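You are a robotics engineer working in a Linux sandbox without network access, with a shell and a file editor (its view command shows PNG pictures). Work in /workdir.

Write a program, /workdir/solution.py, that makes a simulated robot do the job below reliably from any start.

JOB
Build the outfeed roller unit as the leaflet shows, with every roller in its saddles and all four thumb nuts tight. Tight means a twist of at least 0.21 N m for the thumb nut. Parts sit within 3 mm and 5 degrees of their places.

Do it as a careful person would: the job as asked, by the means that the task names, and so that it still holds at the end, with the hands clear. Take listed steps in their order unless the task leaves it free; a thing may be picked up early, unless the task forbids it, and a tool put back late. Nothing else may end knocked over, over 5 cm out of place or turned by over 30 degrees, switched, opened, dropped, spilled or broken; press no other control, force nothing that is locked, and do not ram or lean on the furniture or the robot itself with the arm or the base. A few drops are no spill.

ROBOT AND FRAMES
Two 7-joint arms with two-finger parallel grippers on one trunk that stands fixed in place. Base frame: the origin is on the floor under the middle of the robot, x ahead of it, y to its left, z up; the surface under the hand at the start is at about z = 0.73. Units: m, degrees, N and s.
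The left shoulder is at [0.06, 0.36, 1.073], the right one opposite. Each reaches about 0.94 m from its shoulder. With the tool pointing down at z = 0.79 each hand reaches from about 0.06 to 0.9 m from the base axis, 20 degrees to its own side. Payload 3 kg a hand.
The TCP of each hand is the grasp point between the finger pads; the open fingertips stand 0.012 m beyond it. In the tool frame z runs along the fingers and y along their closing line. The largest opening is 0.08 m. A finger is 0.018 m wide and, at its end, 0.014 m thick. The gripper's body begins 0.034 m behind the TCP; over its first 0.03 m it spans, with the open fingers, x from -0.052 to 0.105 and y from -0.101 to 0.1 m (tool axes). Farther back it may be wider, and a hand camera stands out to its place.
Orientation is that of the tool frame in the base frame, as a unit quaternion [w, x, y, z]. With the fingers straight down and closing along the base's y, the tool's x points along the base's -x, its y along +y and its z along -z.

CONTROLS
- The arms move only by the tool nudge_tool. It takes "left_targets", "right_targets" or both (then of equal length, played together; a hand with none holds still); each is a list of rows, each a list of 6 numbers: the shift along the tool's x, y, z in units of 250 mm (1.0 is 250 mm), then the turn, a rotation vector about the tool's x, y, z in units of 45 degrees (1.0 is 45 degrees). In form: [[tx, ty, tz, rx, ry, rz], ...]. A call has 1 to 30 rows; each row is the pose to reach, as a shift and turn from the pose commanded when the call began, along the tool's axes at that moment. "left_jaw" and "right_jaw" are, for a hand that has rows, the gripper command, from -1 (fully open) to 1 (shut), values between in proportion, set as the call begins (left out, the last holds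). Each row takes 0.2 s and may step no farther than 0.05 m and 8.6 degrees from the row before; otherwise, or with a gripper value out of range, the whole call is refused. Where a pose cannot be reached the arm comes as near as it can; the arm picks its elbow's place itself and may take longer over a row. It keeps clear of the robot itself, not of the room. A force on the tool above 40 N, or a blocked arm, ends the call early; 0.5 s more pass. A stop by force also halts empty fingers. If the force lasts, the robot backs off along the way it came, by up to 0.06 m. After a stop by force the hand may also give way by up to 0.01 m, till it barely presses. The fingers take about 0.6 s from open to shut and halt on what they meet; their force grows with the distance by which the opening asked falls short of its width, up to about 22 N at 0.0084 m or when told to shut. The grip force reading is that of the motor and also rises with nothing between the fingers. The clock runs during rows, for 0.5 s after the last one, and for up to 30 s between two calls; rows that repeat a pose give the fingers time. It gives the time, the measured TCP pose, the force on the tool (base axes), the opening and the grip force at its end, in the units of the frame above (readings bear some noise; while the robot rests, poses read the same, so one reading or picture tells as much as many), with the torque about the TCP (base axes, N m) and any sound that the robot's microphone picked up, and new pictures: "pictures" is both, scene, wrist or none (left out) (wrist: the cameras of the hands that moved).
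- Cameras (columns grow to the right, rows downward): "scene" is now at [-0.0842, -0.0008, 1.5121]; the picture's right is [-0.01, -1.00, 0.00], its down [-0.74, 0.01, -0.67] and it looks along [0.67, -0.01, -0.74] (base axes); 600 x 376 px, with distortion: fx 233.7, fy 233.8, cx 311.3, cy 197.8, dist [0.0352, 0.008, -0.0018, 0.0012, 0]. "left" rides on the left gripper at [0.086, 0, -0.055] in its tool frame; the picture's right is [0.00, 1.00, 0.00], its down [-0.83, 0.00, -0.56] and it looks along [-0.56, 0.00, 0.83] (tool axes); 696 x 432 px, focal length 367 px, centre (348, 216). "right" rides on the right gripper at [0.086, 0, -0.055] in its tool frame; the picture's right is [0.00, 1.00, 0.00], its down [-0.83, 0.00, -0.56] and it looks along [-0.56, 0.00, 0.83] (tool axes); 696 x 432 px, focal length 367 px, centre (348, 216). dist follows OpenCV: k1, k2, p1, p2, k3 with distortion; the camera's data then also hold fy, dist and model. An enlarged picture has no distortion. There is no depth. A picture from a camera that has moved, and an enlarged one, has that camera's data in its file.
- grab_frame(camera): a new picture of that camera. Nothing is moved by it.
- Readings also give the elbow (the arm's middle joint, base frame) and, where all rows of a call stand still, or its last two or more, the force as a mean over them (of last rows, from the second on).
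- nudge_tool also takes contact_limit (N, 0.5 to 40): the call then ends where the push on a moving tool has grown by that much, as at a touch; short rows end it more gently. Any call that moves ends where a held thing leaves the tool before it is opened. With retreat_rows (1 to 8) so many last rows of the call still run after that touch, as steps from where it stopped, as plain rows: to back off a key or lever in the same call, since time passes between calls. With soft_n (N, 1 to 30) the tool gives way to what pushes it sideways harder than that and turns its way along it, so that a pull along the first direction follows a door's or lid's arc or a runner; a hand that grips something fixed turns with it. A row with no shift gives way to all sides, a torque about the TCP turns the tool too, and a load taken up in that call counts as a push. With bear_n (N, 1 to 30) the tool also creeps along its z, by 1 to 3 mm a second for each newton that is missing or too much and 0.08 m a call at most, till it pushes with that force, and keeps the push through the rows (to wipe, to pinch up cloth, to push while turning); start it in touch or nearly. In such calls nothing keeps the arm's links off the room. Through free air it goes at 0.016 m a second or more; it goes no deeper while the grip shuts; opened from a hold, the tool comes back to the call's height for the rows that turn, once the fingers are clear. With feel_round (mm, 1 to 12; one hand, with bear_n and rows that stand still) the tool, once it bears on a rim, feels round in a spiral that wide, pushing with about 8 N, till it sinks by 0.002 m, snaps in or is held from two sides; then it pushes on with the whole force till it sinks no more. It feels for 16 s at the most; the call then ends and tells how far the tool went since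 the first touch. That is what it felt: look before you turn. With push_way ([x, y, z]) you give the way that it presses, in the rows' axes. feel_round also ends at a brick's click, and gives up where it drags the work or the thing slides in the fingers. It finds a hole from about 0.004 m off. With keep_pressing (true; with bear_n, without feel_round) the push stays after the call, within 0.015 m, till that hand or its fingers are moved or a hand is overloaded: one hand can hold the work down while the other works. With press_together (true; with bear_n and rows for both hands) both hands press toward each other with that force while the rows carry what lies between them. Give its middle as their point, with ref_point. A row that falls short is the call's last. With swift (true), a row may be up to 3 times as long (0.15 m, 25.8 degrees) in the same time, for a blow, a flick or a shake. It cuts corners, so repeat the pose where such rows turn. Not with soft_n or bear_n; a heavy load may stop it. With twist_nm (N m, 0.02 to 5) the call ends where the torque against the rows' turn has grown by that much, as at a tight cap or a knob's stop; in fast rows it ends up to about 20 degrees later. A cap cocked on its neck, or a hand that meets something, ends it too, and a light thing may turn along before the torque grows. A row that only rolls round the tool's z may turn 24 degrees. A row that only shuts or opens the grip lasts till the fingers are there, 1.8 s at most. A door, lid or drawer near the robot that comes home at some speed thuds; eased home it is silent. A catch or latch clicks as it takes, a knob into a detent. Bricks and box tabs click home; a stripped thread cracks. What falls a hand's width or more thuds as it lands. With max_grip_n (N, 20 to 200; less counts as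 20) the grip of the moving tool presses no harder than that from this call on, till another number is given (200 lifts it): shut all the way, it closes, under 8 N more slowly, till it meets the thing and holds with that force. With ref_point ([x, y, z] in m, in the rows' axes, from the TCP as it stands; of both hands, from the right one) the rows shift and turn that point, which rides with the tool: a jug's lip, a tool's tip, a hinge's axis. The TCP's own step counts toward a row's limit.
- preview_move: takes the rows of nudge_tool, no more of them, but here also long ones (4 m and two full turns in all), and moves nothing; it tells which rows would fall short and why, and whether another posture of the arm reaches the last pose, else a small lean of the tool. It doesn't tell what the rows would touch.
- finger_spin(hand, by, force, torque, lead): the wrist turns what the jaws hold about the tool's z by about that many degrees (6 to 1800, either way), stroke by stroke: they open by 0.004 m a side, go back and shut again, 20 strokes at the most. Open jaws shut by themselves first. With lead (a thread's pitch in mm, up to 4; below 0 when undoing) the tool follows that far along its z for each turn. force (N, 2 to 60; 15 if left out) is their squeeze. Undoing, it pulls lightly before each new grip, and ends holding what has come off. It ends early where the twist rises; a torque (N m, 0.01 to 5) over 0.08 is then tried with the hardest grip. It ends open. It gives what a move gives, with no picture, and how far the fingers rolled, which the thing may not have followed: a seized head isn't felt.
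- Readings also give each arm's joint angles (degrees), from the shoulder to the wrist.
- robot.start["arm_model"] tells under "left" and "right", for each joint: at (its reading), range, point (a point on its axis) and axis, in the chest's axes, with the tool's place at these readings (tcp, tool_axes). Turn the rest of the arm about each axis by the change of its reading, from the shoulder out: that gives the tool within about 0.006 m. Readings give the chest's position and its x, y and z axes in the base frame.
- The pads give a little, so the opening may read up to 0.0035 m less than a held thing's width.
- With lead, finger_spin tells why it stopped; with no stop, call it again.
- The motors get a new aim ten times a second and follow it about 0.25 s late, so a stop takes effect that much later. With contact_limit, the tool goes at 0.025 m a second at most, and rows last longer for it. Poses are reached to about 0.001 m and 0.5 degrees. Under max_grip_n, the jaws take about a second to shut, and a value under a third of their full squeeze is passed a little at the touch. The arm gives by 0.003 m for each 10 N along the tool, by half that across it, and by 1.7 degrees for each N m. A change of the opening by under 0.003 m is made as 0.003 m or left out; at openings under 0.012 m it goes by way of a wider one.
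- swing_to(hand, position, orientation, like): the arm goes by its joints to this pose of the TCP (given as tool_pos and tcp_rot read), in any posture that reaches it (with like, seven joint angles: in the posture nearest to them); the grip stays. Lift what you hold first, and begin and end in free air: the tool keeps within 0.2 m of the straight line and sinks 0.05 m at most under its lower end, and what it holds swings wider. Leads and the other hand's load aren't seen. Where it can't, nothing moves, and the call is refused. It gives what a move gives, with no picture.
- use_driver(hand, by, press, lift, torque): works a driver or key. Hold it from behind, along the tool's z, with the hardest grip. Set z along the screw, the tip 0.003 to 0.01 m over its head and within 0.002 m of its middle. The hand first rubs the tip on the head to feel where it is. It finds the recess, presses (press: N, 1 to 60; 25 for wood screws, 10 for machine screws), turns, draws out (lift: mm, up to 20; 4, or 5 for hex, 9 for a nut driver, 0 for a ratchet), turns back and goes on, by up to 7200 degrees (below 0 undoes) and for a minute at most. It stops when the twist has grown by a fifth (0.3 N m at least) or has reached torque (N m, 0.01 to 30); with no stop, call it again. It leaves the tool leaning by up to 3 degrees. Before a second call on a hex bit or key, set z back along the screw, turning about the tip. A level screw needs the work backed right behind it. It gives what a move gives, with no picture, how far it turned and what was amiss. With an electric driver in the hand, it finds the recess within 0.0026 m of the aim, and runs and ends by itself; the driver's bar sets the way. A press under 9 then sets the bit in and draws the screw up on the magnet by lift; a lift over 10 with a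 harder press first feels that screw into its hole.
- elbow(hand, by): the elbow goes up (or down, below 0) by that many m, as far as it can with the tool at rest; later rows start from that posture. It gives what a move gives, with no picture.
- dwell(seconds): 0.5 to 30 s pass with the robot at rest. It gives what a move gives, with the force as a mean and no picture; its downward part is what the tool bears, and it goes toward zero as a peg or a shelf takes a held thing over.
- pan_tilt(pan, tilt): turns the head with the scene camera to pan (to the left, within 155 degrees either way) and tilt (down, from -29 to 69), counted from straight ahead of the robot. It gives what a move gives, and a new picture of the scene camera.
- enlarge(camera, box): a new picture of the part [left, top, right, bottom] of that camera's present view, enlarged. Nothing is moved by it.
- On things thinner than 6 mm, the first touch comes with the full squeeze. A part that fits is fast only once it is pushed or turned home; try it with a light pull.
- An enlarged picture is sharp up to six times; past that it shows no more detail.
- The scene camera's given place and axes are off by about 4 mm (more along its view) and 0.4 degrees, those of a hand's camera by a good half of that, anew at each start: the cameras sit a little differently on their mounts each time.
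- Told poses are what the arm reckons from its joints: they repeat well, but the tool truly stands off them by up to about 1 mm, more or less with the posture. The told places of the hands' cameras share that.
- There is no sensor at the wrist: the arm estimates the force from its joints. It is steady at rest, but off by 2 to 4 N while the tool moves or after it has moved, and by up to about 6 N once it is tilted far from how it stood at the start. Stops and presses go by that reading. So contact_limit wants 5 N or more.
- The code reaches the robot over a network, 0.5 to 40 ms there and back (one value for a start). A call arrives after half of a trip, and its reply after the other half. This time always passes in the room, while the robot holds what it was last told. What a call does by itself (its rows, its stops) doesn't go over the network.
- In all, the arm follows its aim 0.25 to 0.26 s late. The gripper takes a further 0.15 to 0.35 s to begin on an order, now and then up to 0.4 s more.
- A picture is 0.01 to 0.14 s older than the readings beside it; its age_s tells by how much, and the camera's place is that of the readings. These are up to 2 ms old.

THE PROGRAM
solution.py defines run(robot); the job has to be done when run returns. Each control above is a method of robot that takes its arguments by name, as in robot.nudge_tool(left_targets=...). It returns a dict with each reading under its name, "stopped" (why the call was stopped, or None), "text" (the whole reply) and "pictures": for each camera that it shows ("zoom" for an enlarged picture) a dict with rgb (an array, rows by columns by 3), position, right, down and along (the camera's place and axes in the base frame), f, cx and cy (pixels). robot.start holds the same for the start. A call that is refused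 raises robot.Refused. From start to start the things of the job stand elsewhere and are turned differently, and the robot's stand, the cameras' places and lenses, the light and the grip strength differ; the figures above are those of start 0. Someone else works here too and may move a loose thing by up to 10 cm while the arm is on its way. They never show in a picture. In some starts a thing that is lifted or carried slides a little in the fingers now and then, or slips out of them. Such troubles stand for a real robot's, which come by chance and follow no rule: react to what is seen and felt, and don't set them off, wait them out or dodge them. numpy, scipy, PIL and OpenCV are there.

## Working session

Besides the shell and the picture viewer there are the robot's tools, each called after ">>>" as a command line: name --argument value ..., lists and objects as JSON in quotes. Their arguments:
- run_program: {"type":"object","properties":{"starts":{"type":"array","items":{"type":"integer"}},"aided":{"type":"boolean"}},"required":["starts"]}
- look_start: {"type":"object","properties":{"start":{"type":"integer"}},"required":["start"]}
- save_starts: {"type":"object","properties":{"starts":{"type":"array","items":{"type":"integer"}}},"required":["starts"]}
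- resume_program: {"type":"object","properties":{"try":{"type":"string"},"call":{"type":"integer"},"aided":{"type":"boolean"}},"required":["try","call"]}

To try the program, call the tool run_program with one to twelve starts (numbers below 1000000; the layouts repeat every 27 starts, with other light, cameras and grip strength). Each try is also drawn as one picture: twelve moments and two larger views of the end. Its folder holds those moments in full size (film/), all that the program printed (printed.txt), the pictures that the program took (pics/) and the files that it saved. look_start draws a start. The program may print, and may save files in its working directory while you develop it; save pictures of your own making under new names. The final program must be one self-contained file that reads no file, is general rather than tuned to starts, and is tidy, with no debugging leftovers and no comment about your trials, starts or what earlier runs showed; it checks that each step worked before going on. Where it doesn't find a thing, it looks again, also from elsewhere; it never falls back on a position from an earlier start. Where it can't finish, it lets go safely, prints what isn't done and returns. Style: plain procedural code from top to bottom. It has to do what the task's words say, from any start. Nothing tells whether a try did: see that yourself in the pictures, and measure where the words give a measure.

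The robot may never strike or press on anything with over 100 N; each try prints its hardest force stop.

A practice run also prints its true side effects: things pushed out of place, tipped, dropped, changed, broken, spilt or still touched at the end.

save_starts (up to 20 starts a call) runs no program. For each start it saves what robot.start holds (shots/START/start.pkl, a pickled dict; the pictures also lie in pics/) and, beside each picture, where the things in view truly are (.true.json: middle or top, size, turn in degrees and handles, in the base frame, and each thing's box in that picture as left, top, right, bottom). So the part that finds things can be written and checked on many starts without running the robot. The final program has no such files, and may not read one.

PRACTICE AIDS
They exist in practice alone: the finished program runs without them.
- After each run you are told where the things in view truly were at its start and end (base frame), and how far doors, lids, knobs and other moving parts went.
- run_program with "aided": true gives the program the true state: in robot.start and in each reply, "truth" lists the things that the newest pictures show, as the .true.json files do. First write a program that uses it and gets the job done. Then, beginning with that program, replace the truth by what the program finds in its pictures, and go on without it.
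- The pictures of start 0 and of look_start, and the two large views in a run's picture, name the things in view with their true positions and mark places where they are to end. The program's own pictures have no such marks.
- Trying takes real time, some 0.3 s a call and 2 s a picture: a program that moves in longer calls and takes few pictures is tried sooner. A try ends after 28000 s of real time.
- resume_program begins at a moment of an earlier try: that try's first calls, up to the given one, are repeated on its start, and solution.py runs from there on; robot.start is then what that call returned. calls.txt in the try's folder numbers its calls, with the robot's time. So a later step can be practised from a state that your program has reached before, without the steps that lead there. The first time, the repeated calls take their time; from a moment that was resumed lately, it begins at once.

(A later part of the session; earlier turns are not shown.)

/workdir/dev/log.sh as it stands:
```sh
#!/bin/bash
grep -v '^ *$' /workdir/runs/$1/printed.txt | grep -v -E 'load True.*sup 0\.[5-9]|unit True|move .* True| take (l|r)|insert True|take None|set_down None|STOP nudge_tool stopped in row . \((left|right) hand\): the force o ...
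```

```bash
cd /workdir; dev/log.sh 012_start1 150| grep -v -E 'found True seat None sup 0.[678]|found True seat [0-9]' | head -75
```

```text
[71 c74 p61] survey True [('sid', [74, 61]), ('sad',
[71 c74 p61] == side rail try 0 at [430 59 756] up [ 0. -0. 1.] real 164
[110 c79 p63] grip right c2.1 w26+25 lean 7 held [ 0.8 -0. 2.1]
[128 c96 p69] == side rail try 0 at [704 60 755] up [-0. -0. 1.] real 192
[132 c100 p71] grip right c2.0 w26+25 lean 8 held [-0.8 -0. 2.1]
[150 c117 p77] == saddle try 0 at [ 570 -133 748] up [-0. 0. 1.] real 211
[156 c121 p79] grip right c2.7 w24+25 lean 1 held [-0. -0. 15.]
[172 c138 p85] == saddle try 0 at [ 355 -138 737] up [-0. 1. 0.] real 230
[186 c143 p87] grip left c17.1 w24+11 lean 47 held [ 0. -0. 15.]
[193 c148 p88] insert False
[198 c150 p88] move left False err [-0.2 -0.6 1.9] [ 0.1 -0.2 0.1] goal [433 -44 765] lean 21
[203 c156 p90] == saddle try 0 at [ 424 -190 748] up [ 0. -0. 1.] real 254
[209 c160 p92] grip left c2.9 w24+25 lean 0 held [-0. -0. 15.]
[222 c170 p95] move left False err [ 0.8 -0. 9.6] [0.1 0.4 0.1] goal [642 92 794] lean 2
[226 c175 p97] move left False err [ 1.7 -0.9 9.4] [-0.4 -0.1 0.1] goal [642 92 794] lean 2
[230 c180 p99] move left False err [0.2 0.2 9.4] [-0.3 0. 0.1] goal [643 92 795] lean 2
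[233 c185 p101] move left False err [0.2 0.3 9.2] [0.1 0. 0.1] goal [641 92 795] lean 2
[234 c187 p102] insert False
[245 c195 p104] == saddle try 0 at [ 734 -242 748] up [0. 0. 1.] real 289
[254 c200 p106] grip right c4.3 w16+25 lean 1 held [ 0. -0. 12.5]
[265 c211 p110] load True w15.5 sup 0.48 d [0.1 0. 0. ] [-0. 0.1 0. ]
[269 c217 p112] == saddle try 0 at [ 598 -212 749] up [0. 0. 1.] real 305
[274 c221 p114] grip right c6.4 w16+11 lean 1 held [-4. -0. 12.5]
[286 c232 p118] load True w15.2 sup 0.41 d [-0.1 -0. 0. ] [-0. -0. 0.]
[291 c238 p120] == saddle try 0 at [ 432 -116 749] up [ 0. -0. 1.] real 320
[302 c243 p122] grip left c2.9 w24+25 lean 8 held [-0. -0. 15.]
[311 c250 p124] load True w23.2 sup 0.48 d [-0.1 -0. -0.1] [ 0. -0.1 -0. ]
[315 c253 p125] move left False err [ 0.4 -0.4 8.6] [ 0.3 -0.2 -0.2] goal [639 30 795] lean 7
[319 c258 p127] move left False err [ 0. -0.4 8.1] [ 0.3 -0.2 -0.1] goal [639 30 795] lean 7
[323 c263 p129] move left False err [-0.4 0.4 8.1] [ 0.1 0.2 -0.1] goal [641 30 795] lean 7
[328 c268 p131] move left False err [-0.4 -0.6 8. ] [ 0.3 -0.2 -0.3] goal [639 30 795] lean 7
[329 c270 p132] insert False
[340 c278 p134] == saddle try 0 at [765 58 736] up [0. 1. 0.] real 356
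[346 c282 p136] grip left c21.9 w24+25 lean 2 held [-0. -0. 8.]
[352 c287 p137] insert False
[361 c295 p139] == saddle try 0 at [350 -15 742] up [-1. 0. 0.] real 372
[372 c297 p139] move right False err [ 1.8 -49.1 19.7] [0.2 2.5 0.7] goal [330 33 827] lean 29
[373 c299 p140] move right False err [-12. -1.2 48. ] [0.3 2.1 0.7] goal [345 -14 790] lean 29
[373 c300 p141] grip right c17.3 w16+25 lean 31 held [-0. -0. 8.]
[376 c301 p141] move right False err [-8.6 -0.9 40. ] [0.1 2.7 1.2] goal [346 -15 778] lean 31
[376 c301 p141] == saddle try 1 at [350 -16 741] up [-1. 0. -0.] real 381
[380 c302 p141] move right False err [ 6.4 -49.4 -8.3] [0.1 2.7 1.2] goal [331 33 826] lean 31
[381 c304 p142] move right False err [-5.5 -0.2 18.8] [0.2 1.7 0.8] goal [345 -15 789] lean 31
[381 c305 p143] grip right c17.3 w16+25 lean 30 held [ 0. -0. 12.5]
[383 c306 p143] move right False err [-3.2 -0.4 18.3] [0.1 0.9 0.4] goal [345 -14 782] lean 30
[383 c306 p143] == saddle try 1 at [433 -43 751] up [ 0. -0. 1.] real 388
[384 c307 p143] move right False err [ -8. 484.7 -249.7] [ -2.8 -29.3 -9.4] goal [ 350 -500 1050] lean 0
[391 c310 p144] move right False err [ -8. 484.8 -249.7] [ -2.8 -29.3 -9.3] goal [ 350 -500 1050] lean 0
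[392 c312 p145] grip left c3.0 w24+25 lean 7 held [ 0. -0. 15.]
[393 c313 p145] move right False err [ -8. 484.4 -249.7] [ -2.8 -29.3 -9.4] goal [ 350 -500 1050] lean 0
[393 c314 p145] STOP nudge_tool stopped in row 12 (right hand): the force on the tool passed its limit at 48 N (the readings are from after the stop) 
[396 c314 p145] move left False err [12.5 12.3 26.4] [ 8.6 2.9 -115.3] goal [429 -43 794] lean 7
[396 c314 p145] == saddle try 1 at [561 70 767] up [0. 0. 1.] real 395
[397 c315 p145] move right False err [ -10.4 473. -182.6] [ -1.9 -29.2 -10.8] goal [ 350 -500 1050] lean 0
[401 c316 p145] move left False err [-5.8 2.8 -6.5] [-0.4 -4.4 0.8] goal [508 68 868] lean 7
[402 c318 p146] move right False err [ -8. 472.7 -131.5] [ -0.7 -30.2 -11.6] goal [ 350 -500 1050] lean 0
[403 c320 p147] grip left c3.0 w24+25 lean 8 held [-0. -0. 15.]
[404 c321 p147] move right False err [ -8.1 472.7 -131.7] [ -0.7 -30.2 -11.6] goal [ 350 -500 1050] lean 0
[414 c330 p149] move right False err [ -8.1 472.8 -131.7] [ -0.7 -30.2 -11.6] goal [ 350 -500 1050] lean 0
[417 c333 p150] move left False err [ 0.3 -0. 8.2] [ 0.3 -0.1 -0.3] goal [494 89 793] lean 8
[419 c336 p151] move right False err [ -8.1 472.6 -126.7] [ -0.7 -30.1 -11.5] goal [ 350 -500 1050] lean 0
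[424 c343 p153] move right False err [ -8.1 472.6 -126.7] [ -0.7 -30.2 -11.6] goal [ 350 -500 1050] lean 0
[426 c346 p154] move right False err [ -8.1 472.7 -126.6] [ -0.7 -30.2 -11.6] goal [ 350 -500 1050] lean 0
[428 c348 p155] == saddle try 1 at [578 1 767] up [0. 0. 1.] real 417
[429 c349 p155] move right False err [ -8.1 472.7 -126.6] [ -0.7 -30.2 -11.6] goal [ 350 -500 1050] lean 0
[433 c352 p156] move right False err [ -8.1 472.7 -126.7] [ -0.7 -30.2 -11.6] goal [ 350 -500 1050] lean 0
[434 c354 p157] grip left c2.9 w24+25 lean 8 held [-0. -0. 15.]
[436 c355 p157] move right False err [ -8.1 472.7 -126.7] [ -0.7 -30.2 -11.6] goal [ 350 -500 1050] lean 0
[454 c374 p162] move right False err [ -8.1 472.7 -126.6] [ -0.7 -30.2 -11.6] goal [ 350 -500 1050] lean 0
[455 c376 p163] == saddle try 1 at [556 160 766] up [-0. 1. 0.] real 434
[459 c377 p163] move right False err [ -8.1 472.7 -126.7] [ -0.7 -30.2 -11.6] goal [ 350 -500 1050] lean 0
[465 c380 p164] move right False err [ -8.1 472.8 -126.6] [ -0.7 -30.2 -11.5] goal [ 350 -500 1050] lean 0
[466 c382 p165] grip left c20.4 w24+25 lean 38 held [ 0. -0. 15.]
[468 c383 p165] move right False err [ -8.1 472.8 -126.6] [ -0.7 -30.2 -11.6] goal [ 350 -500 1050] lean 0
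[474 c388 p166] insert False
```

```bash
cd /workdir; dev/log.sh 012_start8 150| grep -v -E 'found True seat None sup 0.[678]|found True seat [0-9] sup 0.[6-8]' | awk '/thumb nut try/{n++} n||/False|STOP|added|search/' | head -60; grep -E 'c(29[6-9]|30[1-7]) ' runs/012_start1/printed.txt | grep move | cut -c1-200;  grep -E 'p(9[3-7]|12[3-5])\]' runs/012_start1/printed.txt | grep -v STOP| cut -c1-120
```

```text
[211 c153 p88] move right False err [-0.1 -0.3 7.4] [-0.1 0.1 -0. ] goal [689 -71 796] lean 3
[261 c200 p106] move right False err [0.2 0.3 9.5] [-0.1 0. 0.1] goal [548 -8 794] lean 8
[290 c226 p116] move right False err [ 0.3 -0. 9.7] [-0.1 0.3 0. ] goal [545 59 792] lean 7
[294 c231 p118] move right False err [ 0.5 0.3 10.3] [ 0. -0.3 -0.1] goal [545 59 792] lean 7
[335 c273 p134] insert False
[365 c295 p141] move right False err [0.2 0.6 1.5] [-0.4 -0.2 0.1] goal [ 545 -133 791] lean 0
[502 c381 p199] added saddle [ 415 -243 740] 0.66 terr [ 0.3 0.7 -0.9]
[502 c381 p199] search None
[685 c529 p255] == thumb nut try 0 at [ 691 -280 745] up [0. 0. 1.] real 624
[689 c533 p257] grip right c2.4 w29+25 lean 2 held [ 0. -0. 10.]
[698 c538 p258] insert False
[704 c540 p258] move right False err [1. 0. 1.9] [ 0.1 -0.3 -0.3] goal [ 510 -253 754] lean 0
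[708 c546 p260] == thumb nut try 0 at [ 541 -458 736] up [-0. 0. 1.] real 639
[713 c550 p262] grip right c2.8 w29+25 lean 2 held [ 0. -0. 10.]
[724 c562 p266] spin 1090.0 7
[796 c569 p268] move right False err [-21.5 43.5 51.4] [ 0.6 0.6 -139.3] goal [ 544 -168 844] lean 0
[797 c570 p268] move right False err [-21.3 43.5 51.5] [ 0.4 0.6 -139.8] goal [ 544 -168 844] lean 0
[798 c571 p268] move right False err [-21.4 43.4 51.4] [ 0.4 0.6 -139.8] goal [ 544 -168 844] lean 0
[800 c574 p268] tighten None
[800 c574 p268] == thumb nut try 0 at [ 805 -216 738] up [0.2 0.1 1. ] real 713
[801 c575 p268] move right False err [-253.5 137.2 56.6] [ 4.3 -0.8 -138.4] goal [ 776 -260 838] lean 3
[802 c577 p269] move right False err [-281.7 90.9 107.2] [ 4.3 -0.8 -138.4] goal [ 804 -216 788] lean 3
[802 c578 p270] added thumb nut [ 591 -167 776] 0.59 
[802 c578 p270] found False seat None sup 0.00 moved [0. 0. 0.] 
[802 c578 p270] == thumb nut try 0 at [ 802 -297 738] up [0. 0.2 1. ] real 719
[807 c579 p270] move right False err [-254.1 216.9 55.5] [ -14.4 -2. -138.9] goal [ 777 -342 840] lean 12
[808 c581 p271] move right False err [-281.3 172. 109.3] [ -14.4 -2. -138.9] goal [ 804 -297 786] lean 12
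[808 c582 p272] added thumb nut [ 527 -195 774] 0.83 
[808 c582 p272] found False seat None sup 0.00 moved [0. 0. 0.] 
[808 c582 p272] == thumb nut try 1 at [ 512 -253 747] up [-0. -0. 1.] real 722
[810 c583 p272] move right False err [172.7 371. -98.9] [ -0. 1. -140.8] goal [ 350 -500 1050] lean 0
[814 c584 p272] move left False err [-60.4 277. 83.1] [ 2. 0.1 54.1] goal [ 501 -201 846] lean 2
[815 c586 p273] move right False err [171.2 369.1 -98.8] [ -0. 1. -141.3] goal [ 350 -500 1050] lean 0
[816 c587 p273] move left False err [-71.1 327.3 132.1] [ 1.6 -0.1 53.8] goal [ 512 -253 797] lean 2
[816 c588 p274] grip left c3.6 w29+25 lean 3 held [ 0. -0. 10.]
[817 c589 p274] move right False err [171.4 367.6 -98.8] [ -0. 1. -141.3] goal [ 350 -500 1050] lean 0
[819 c590 p274] move left False err [-73.5 325.1 144.5] [-1.9 -1.4 -6.1] goal [ 515 -252 784] lean 3
[819 c590 p274] == thumb nut try 0 at [ 591 -167 776] up [-0. 0.9 0.5] real 728
[819 c590 p274] grip None
[819 c590 p274] == thumb nut try 1 at [ 591 -167 776] up [-0. 0.9 0.5] real 729
[819 c590 p274] grip None
[819 c590 p274] == thumb nut try 0 at [ 527 -195 774] up [0. 0.6 0.8] real 730
[822 c591 p274] move right False err [171.2 365.5 -98.2] [ -0. 1.1 -141.8] goal [ 350 -500 1050] lean 0
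[824 c592 p274] move left False err [-59.6 221.9 50.4] [-7.8 2. 37.4] goal [ 502 -150 878] lean 8
[825 c594 p275] move right False err [170.3 363.6 -98.4] [ -0. 1.1 -141.8] goal [ 350 -500 1050] lean 0
[826 c595 p275] move left False err [-84.6 266.9 103.9] [-7.7 2. 37.4] goal [ 527 -196 824] lean 8
[826 c596 p276] added thumb nut [665 19 780] 0.69 
[826 c596 p276] found False seat None sup 0.09 moved [0. 0. 0.] 
[826 c596 p276] == thumb nut try 0 at [665 19 780] up [-0. 0.6 0.8] real 735
[826 c596 p276] grip None
[826 c596 p276] == thumb nut try 1 at [665 19 780] up [-0. 0.6 0.8] real 737
[826 c596 p276] grip None
[826 c596 p276] == thumb nut try 2 at [ 514 -251 744] up [-0. 0. 1.] real 739
[832 c597 p276] move right False err [170.4 362.2 -97.5] [ -0. 1.1 -142.3] goal [ 350 -500 1050] lean 0
[833 c598 p276] move left False err [-22.3 305.2 80.3] [-1.9 -1.4 -6.1] goal [ 465 -235 847] lean 3
[833 c600 p277] move right False err [170.3 360.6 -97.8] [ -0. 1.1 -142.3] goal [ 350 -500 1050] lean 0
[834 c601 p277] move left False err [-72.1 319.5 132.8] [-1.9 -1.4 -6.1] goal [ 515 -252 794] lean 3
[834 c602 p278] grip left c3.3 w29+25 lean 3 held [ 0. -0. 10.]
[836 c603 p278] move right False err [169.4 359.3 -97. ] [ 0.3 1.5 -142.7] goal [ 350 -500 1050] lean 0
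[837 c604 p278] move left False err [-71.7 318.7 142.6] [ -1.5 -1.8 -16.2] goal [ 514 -252 784] lean 3
[372 c297 p139]    move right False err [  1.8 -49.1  19.7] [0.2 2.5 0.7] goal [330  33 827] lean 29 [-21.4, -98.7, 101.4, 147.1, 94.6, 66.5, 21.0]
[373 c299 p140]    move right False err [-12.   -1.2  48. ] [0.3 2.1 0.7] goal [345 -14 790] lean 29 [-21.5, -98.8, 103.0, 146.8, 96.0, 65.2, 21.1]
[376 c301 p141]    move right False err [-8.6 -0.9 40. ] [0.1 2.7 1.2] goal [346 -15 778] lean 31 [-22.4, -98.8, 106.3, 145.4, 97.5, 62.2, 22.5]
[380 c302 p141]    move right False err [  6.4 -49.4  -8.3] [0.1 2.7 1.2] goal [331  33 826] lean 31 [-22.4, -98.8, 106.3, 145.4, 97.5, 62.2, 22.5]
[381 c304 p142]    move right False err [-5.5 -0.2 18.8] [0.2 1.7 0.8] goal [345 -15 789] lean 31 [-22.5, -99.4, 108.0, 144.5, 98.4, 60.7, 23.9]
[381 c305 p143]  found True seat None sup 0.81 moved [ 0.6  0.  -0.1] terr [ 0.4 -1.  -0.8]
[383 c306 p143]    move right False err [-3.2 -0.4 18.3] [0.1 0.9 0.4] goal [345 -14 782] lean 30 [-23.1, -98.6, 109.5, 144.0, 99.0, 58.6, 23.9]
[384 c307 p143]    move right False err [  -8.   484.7 -249.7] [ -2.8 -29.3  -9.4] goal [ 350 -500 1050] lean 0 [-23.1, -98.6, 109.5, 144.0, 99.0, 58.6, 23.9]
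[215 c165 p93]   load True w23.2 sup 0.56 d [-0.8  0.1 -0.6] [ 0.   1.6 -0. ]
[219 c167 p94]   load True w23.2 sup 0.60 d [-0.  -0.  -0.1] [-0.   0.1 -0. ]
[219 c167 p94]   unit True [-0.5  1.9  0.6] [0.0, -0.0, -0.09]
[221 c169 p95]   load True w23.2 sup 0.65 d [0.1 0.  0.1] [ 0. -0. -0.]
[221 c169 p95]   unit True [0.8 0.3 1.1] [0.01, -0.01, 0.07]
[222 c170 p95]    move left False err [ 0.8 -0.   9.6] [0.1 0.4 0.1] goal [642  92 794] lean 2 [1.5, 42.0, 24.6, 103.2, 
[222 c171 p96]   load True w23.2 sup 0.65 d [-0.  0. -0.] [-0.  0.  0.]
[224 c174 p97]   load True w23.2 sup 0.65 d [0. 0. 0.] [ 0. -0. -0.]
[224 c174 p97]   unit True [ 0.2 -0.1  0.2] [-0.0, -0.0, -0.02]
[226 c175 p97]    move left False err [ 1.7 -0.9  9.4] [-0.4 -0.1  0.1] goal [642  92 794] lean 2 [1.2, 42.0, 24.9, 103.
[308 c248 p123]   load True w23.2 sup 0.50 d [0.1 0.1 0.1] [0.  0.1 0. ]
[311 c249 p123]    move left True err [0.2 1.6 0.1] [-0.3 -0.2  0.2] goal [665 -17 867] lean 7 [29.8, 39.5, 3.0, 93.5, -
[311 c250 p124]   load True w23.2 sup 0.48 d [-0.1 -0.  -0.1] [ 0.  -0.1 -0. ]
[311 c250 p124]   unit True [-0.3  2.3  0.6] [0.01, -0.01, 0.01]
[313 c252 p125]   load True w23.2 sup 0.54 d [0.1 0.  0.1] [ 0.  0. -0.]
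[313 c252 p125]   unit True [0.4 0.2 0.9] [0.0, 0.01, 0.0]
[315 c253 p125]    move left False err [ 0.4 -0.4  8.6] [ 0.3 -0.2 -0.2] goal [639  30 795] lean 7 [27.7, 39.8, 2.3, 104
```

```bash
cd /workdir; ls; wc -l src/*.py dev/*.py; cat src/a_*.py src/b_*.py src/c_*.py
```

```text
dev
pics
py
runs
shots
solution.py
src
start0
v
    74 src/a_geometry.py
    76 src/b_shapes.py
    92 src/c_parts.py
   159 src/d_edges.py
   166 src/e_search.py
    84 src/f_motion.py
   114 src/g_room.py
    98 src/h_looking.py
   191 src/i_finding.py
   119 src/j_planning.py
   176 src/k_handling.py
    54 src/l_job.py
    59 dev/bundle.py
    27 dev/d10.py
     6 dev/ed.py
    36 dev/exp1.py
    42 dev/exp2.py
    18 dev/exp3.py
    28 dev/exp4.py
    39 dev/lib0.py
    56 dev/lib1.py
    22 dev/meas1.py
    21 dev/meas2.py
    21 dev/meas3.py
    47 dev/meas4.py
    46 dev/meas5.py
    30 dev/meas6.py
    22 dev/meas7.py
     9 dev/mk.py
    17 dev/mont.py
    24 dev/rl.py
    29 dev/t_plan.py
    31 dev/t_seeds.py
    19 dev/t_seeds2.py
    16 dev/t_survey.py
    14 dev/t_vis.py
    11 dev/tile.py
    87 dev/trace.py
    25 dev/vis.py
  2205 total
import itertools

import cv2
import numpy as np
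from scipy.spatial.transform import Rotation

MM = 0.001
X, Y, Z = np.eye(3)


class Record:
    """A few named values."""

    def __init__(self, **values):
        vars(self).update(values)


# ---------------------------------------------------------------- poses (4 x 4 matrices)

def unit(vector):
    return vector / np.maximum(np.linalg.norm(vector, axis=-1, keepdims=True), 1e-12)


def rotation_by(vector):
    angle, cross = np.linalg.norm(vector, axis=-1)[..., None, None], np.cross(np.eye(3), unit(vector)[..., None, :])
    return np.eye(3) + np.sin(angle) * cross + (1 - np.cos(angle)) * cross @ cross


def turn(axis, degrees):
    return rotation_by(np.multiply.outer(np.radians(degrees), axis))


def arc(cosine):
    return np.degrees(np.arccos(np.clip(cosine, -1, 1)))


def angle_of(rotation):
    return arc((np.trace(rotation, axis1=-2, axis2=-1) - 1) / 2)


def frame(place=(0, 0, 0), rotation=np.eye(3)):
    place, rotation = np.asarray(place, float), np.asarray(rotation)
    pose = np.zeros(np.broadcast_shapes(place.shape[:-1], rotation.shape[:-2]) + (4, 4))
    pose[..., :3, :3], pose[..., :3, 3], pose[..., 3, 3] = rotation, place, 1
    return pose


def inverse(pose):
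    back = np.swapaxes(pose[..., :3, :3], -1, -2)
    return frame(-(back @ pose[..., :3, 3:])[..., 0], back)


def apply(pose, points):
    return points @ np.swapaxes(pose[..., :3, :3], -1, -2) + pose[..., None, :3, 3]


def shifted(pose, shift):
    return frame(shift) @ pose


def raised(pose, height):
    return shifted(pose, np.multiply.outer(height, Z))


def distance(first, second):
    return np.linalg.norm(first[..., :3, 3] - second[..., :3, 3], axis=-1)


def levelled(pose):
    return frame(pose[:3, 3], turn(Z, np.degrees(np.arctan2(pose[1, 0], pose[0, 0]))))


def grid(*axes):
    return np.array(list(itertools.product(*axes)), float)


# ---------------------------------------------------------------- shapes (given in mm)

def block(xs, ys, zs):
    """A convex solid: its corners, and its faces as normals and offsets."""
    low, high = np.sort([xs, ys, zs]).T * MM
    return Record(corners=grid(xs, ys, zs) * MM, normals=np.r_[np.eye(3), -np.eye(3)], offsets=np.r_[high, -low],
                  radius=None)


def spokes(axis, count):
    return turn(axis, np.arange(count) * 360 / count) @ np.roll(axis, 1)


def rod(start, end, diameter):
    """A cylinder along a coordinate axis, as a convex solid."""
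    start, end, radius = np.multiply(start, MM), np.multiply(end, MM), diameter / 2 * MM
    axis = unit(end - start)
    out = spokes(axis, 16)
    return Record(corners=np.r_[start + radius * out, end + radius * out], normals=np.r_[out, [axis, -axis]],
                  offsets=np.r_[out @ start + 0.98 * radius, axis @ end, -axis @ start],
                  radius=radius, start=start, end=end, axis=axis)


def loop(corners):
    return list(zip(corners, np.roll(corners, -1, axis=0)))


def ring(middle, axis, diameter, count=16):
    return loop(middle + spokes(axis, count) * diameter / 2 / np.cos(np.pi / count))


def rectangle(x, z, length, width):
    return loop(np.array([(-1, -1, 0), (1, -1, 0), (1, 1, 0), (-1, 1, 0)]) * (length / 2, width / 2, 0) + (x, 0, z))


def prism(half_profile, width):
    """The edges of a shape with a mirrored (x, z) profile, drawn out along y."""
    profile = half_profile + [(-x, z) for x, z in half_profile[::-1]]
    near, far = (np.array([(x, y, z) for x, z in profile]) for y in (-width / 2, width / 2))
    return loop(near) + loop(far) + list(zip(near, far))


def shape(name, solids, edges, spacing, **more):
    """Solids hide things and collide; the edges, as points with directions, are what pictures show."""
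    points, tangents = [], []
    for start, end in np.array(edges, float):
        count = max(1, round(np.linalg.norm(end - start) / spacing))
        points += [(start + (end - start) * (i + 0.5) / count) * MM for i in range(count)]
        tangents += [unit(end - start)] * count
    corners = np.concatenate([solid.corners for solid in solids])
    return Record(name=name, solids=solids, points=np.array(points), tangents=np.array(tangents), corners=corners,
                  spacing=spacing * MM, size=np.ptp(corners, axis=0), **more)


def moved_solid(solid, pose):
    normals = solid.normals @ pose[:3, :3].T
    moved = Record(corners=apply(pose, solid.corners), normals=normals, offsets=solid.offsets + normals @ pose[:3, 3],
                   radius=solid.radius)
    if solid.radius:
        moved.start, moved.end = apply(pose, np.array([solid.start, solid.end]))
        moved.axis = pose[:3, :3] @ solid.axis
    return moved


def compound(members):
    """One shape made of several, each given with its pose."""
    return Record(solids=[moved_solid(solid, pose) for model, pose in members for solid in model.solids],
                  points=np.concatenate([apply(pose, model.points) for model, pose in members]),
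                  tangents=np.concatenate([model.tangents @ pose[:3, :3].T for model, pose in members]),
                  spacing=5 * MM, size=members[0][0].size)


def inside(model, points, margin=0):
    return np.any([np.all(points @ solid.normals.T <= solid.offsets + margin, axis=-1) for solid in model.solids], axis=0)


# ---------------------------------------------------------------- the things (mm; x along each, z up as built)
# outline, tint, rests and doubt serve the search: the rough shape from above, the weights of the logarithms of red,
# green and blue that pick a thing out, the ways it may lie, and how far off a first guess may be. seats are the
# places in the base's frame, and entry is how far over its seat a part begins to fit. holds tell where the fingers
# may take a part: the middle, the way across, the width, and how far beyond the TCP that middle may lie.

def turns(axis, angles):
    return turn(axis, np.array(angles, float))


def combined(*sets):
    """Every product of one matrix from each set."""
    result = sets[0]
    for more in sets[1:]:
        result = (result[:, None] @ more[None]).reshape((-1,) + more.shape[1:])
    return result


def bars(name, apart, length, height):
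    """Two wooden bars side by side, on which parts lie ready."""
    tops = [edge for x in (-apart / 2, apart / 2) for edge in rectangle(x, height / 2, 12, length)]
    solids = [block((x - 6, x + 6), (-length / 2, length / 2), (-height / 2, height / 2)) for x in (-apart / 2, apart / 2)]
    return shape(name, solids, tops, 4)


STUDS = grid((-128, 128), (-74, 74))
POCKETS = (-93, -31, 31, 93)
HALF_TURNS = turns(Z, (0, 180))
TILTS = np.r_[[np.eye(3)], turns(X, (-28, 28)), turns(Y, (-28, 28))]

BASE = shape(
    "base", [block((-148, 148), (-90, 90), (-18, 0))] + [rod((x, y, 0), (x, y, 49), 7.7) for x, y in STUDS],
    prism([(148, -17.2), (148, -0.8)], 180) + [edge for x, y in STUDS for edge in ring((x, y, 50.6), Z, 6.1, 8)], 7,
    count=1, outline=rectangle(0, 0, 296, 180), tint=(0, 0, 0), rests=turns(Z, (0, -1, 1)), doubt=(5, 5, 10))

RAIL = shape(
    "side rail",
    [block((-144, 144), (-13, 13), (-17, 4.3))] + [block((s * 112, s * 144), (-13, 13), (-17, 17)) for s in (-1, 1)],
    prism([(143.7, -16.7), (143.7, 16.7), (112.2, 16.7), (112.2, 4.6)], 25.8)
    + [edge for x in POCKETS for edge in rectangle(x, 4, 25, 17)]
    + [edge for x, z in grid((-128, 128), (-16.7, 16.7)) for edge in ring((x, 0, z), Z, 9, 8)], 4,
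    count=2, outline=rectangle(0, 7, 288, 25), tint=(5, -10, 5), doubt=(15, 7.5, 12.5),
    rests=combined(turns(Z, (0, -1, 1)), turns(X, (0, 90, 180, 270))),
    symmetries=HALF_TURNS, seats=frame(grid((0,), (-74, 74), (17,)) * MM), entry=51 * MM,
    holds=[((0, 0, -6), Y, 26, 8), ((0, 0, -6.3), Z, 21.3, 8), ((0, 0, -6.3), -Z, 21.3, 8)])

SADDLE = shape(
    "saddle", [block((-12, 12), (-8, 8), (-11, 0))] + [block((s * 5.6, s * 12), (-8, 8), (-11, 11)) for s in (-1, 1)],
    prism([(11.9, -10.7), (11.9, 10.7), (5.6, 10.7), (5.6, -0.2)], 15.85), 2.5,
    count=8, outline=None, tint=(-0.6, 0, 1.6), doubt=(5, 5, 10),
    rests=combined(turns(Z, range(0, 360, 15)), TILTS, np.r_[turns(X, (0, 90, 180)), turns(Y, (90,))]),
    symmetries=HALF_TURNS, seats=frame(grid(POCKETS, (-74, 74), (23,)) * MM), entry=10 * MM,
    holds=[((0, 0, 0), across, width, 15) for across, width in ((Y, 16), (X, 24), (Z, 22), (-Z, 22))])

ROLLER = shape(
    "roller", [rod((-55, 0, 0), (55, 0, 0), 36.2)] + [rod((s * 60, 0, 0), (s * 81.5, 0, 0), 9.85) for s in (-1, 1)],
    [edge for s in (-1, 1) for edge in ring((s * 56.1, 0, 0), X, 34.3, 20) + ring((s * 81.6, 0, 0), X, 9.5, 8)], 5,
    count=4, outline=rectangle(0, 0, 112, 37) + [((s * 62, y, 0), (s * 82, y, 0)) for s, y in grid((-1, 1), (-5, 5))],
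    tint=(0, 0, 0), doubt=(10, 5, 10), rests=combined(turns(Z, (0, -2, 2)), turns(Y, (0, -7, 7))),
    symmetries=combined(HALF_TURNS, turns(X, range(-42, 43, 6))),
    seats=frame(grid(POCKETS, (0,), (28,)) * MM, turn(Z, 90)), entry=11 * MM, holds=[((0, 0, 0), Y, 36, 6)])

KEEPER = shape(
    "keeper strip", [block((-144, 144), (-11, 11), (-4, 4))],
    prism([(143.7, -3.7), (143.7, 3.7)], 21.9) + [edge for x in (-128, 128) for edge in ring((x, 0, 3.7), Z, 9.5, 10)], 4,
    count=2, outline=rectangle(0, 3, 288, 23), tint=(-4, 4, 0), doubt=(10, 5, 10),
    rests=combined(turns(Z, (0, -1, 1)), turns(Y, (0, -2, 2))),
    symmetries=HALF_TURNS, seats=frame(grid((0,), (-74, 74), (38,)) * MM), entry=17 * MM, holds=[((-62, 0, 0), Y, 22, 10)])

NUT = shape(
    "thumb nut", [rod((0, 0, -1.6), (0, 0, 7), 29.3), rod((0, 0, -7.5), (0, 0, -2), 16)],
    ring((0, 0, 7.5), Z, 28.3, 24) + ring((0, 0, -2.1), Z, 29, 24) + ring((0, 0, -7.5), Z, 16, 14)
    + ring((0, 0, 7.5), Z, 7.8, 10) + ring((0, 0, -7.5), Z, 7.8, 10), 3,
    count=4, outline=None, tint=(0.5, 0.5, -1), doubt=(5, 5, 10),
    rests=np.r_[turns(X, (0, 180)), combined(turns(Z, range(0, 360, 30)), turns(X, (18, 36, 90, 155)))],
    symmetries=turns(Z, range(0, 360, 10)), seats=frame(np.c_[STUDS, [49.5] * 4] * MM), entry=8.5 * MM,
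    holds=[((0, 0, 0), Y, 29, 10)])

PARTS = (RAIL, SADDLE, ROLLER, KEEPER, NUT)

RACK, STICKS = bars("roller rack", 145, 258, 21), bars("sticks", 180, 100, 10)
MAT = shape("mat", [block((-400, 400), (-180, 180), (-9, 0))], rectangle(0, 0, 800, 360), 12)
LEAFLET = shape("leaflet", [block((-215, 215), (-150, 150), (-6, 0))], rectangle(0, 0, 420, 297), 12)

FINGERS = shape("open fingers", [block((-20, 20), (-100, 100), (-120, -110))], [
    np.add(edge, 40 * Y) * (1, side, 1) for side in (-1, 1) for edge in (
        ((6.5, 1, 11.38), (6.5, 8, 11.38)), ((-8.9, 0.5, -5.58), (-8.9, 7.5, -5.58)),
        ((8.76, 0.5, -5.58), (8.76, 7.5, -5.58)), ((-8.75, 0, -6), (-8.75, 0, 0)), ((-8.75, 0, 5), (-8.75, 0, 8)),
        ((5, 0, 11.9), (2, 0, 11.9)), ((-2, 0, 11.9), (-5, 0, 11.9)), ((8.75, 9.48, -5.5), (8.75, 9.48, 7)),
        ((7, 8.4, -5.58), (-7, 8.4, -5.58)))], 1)
```

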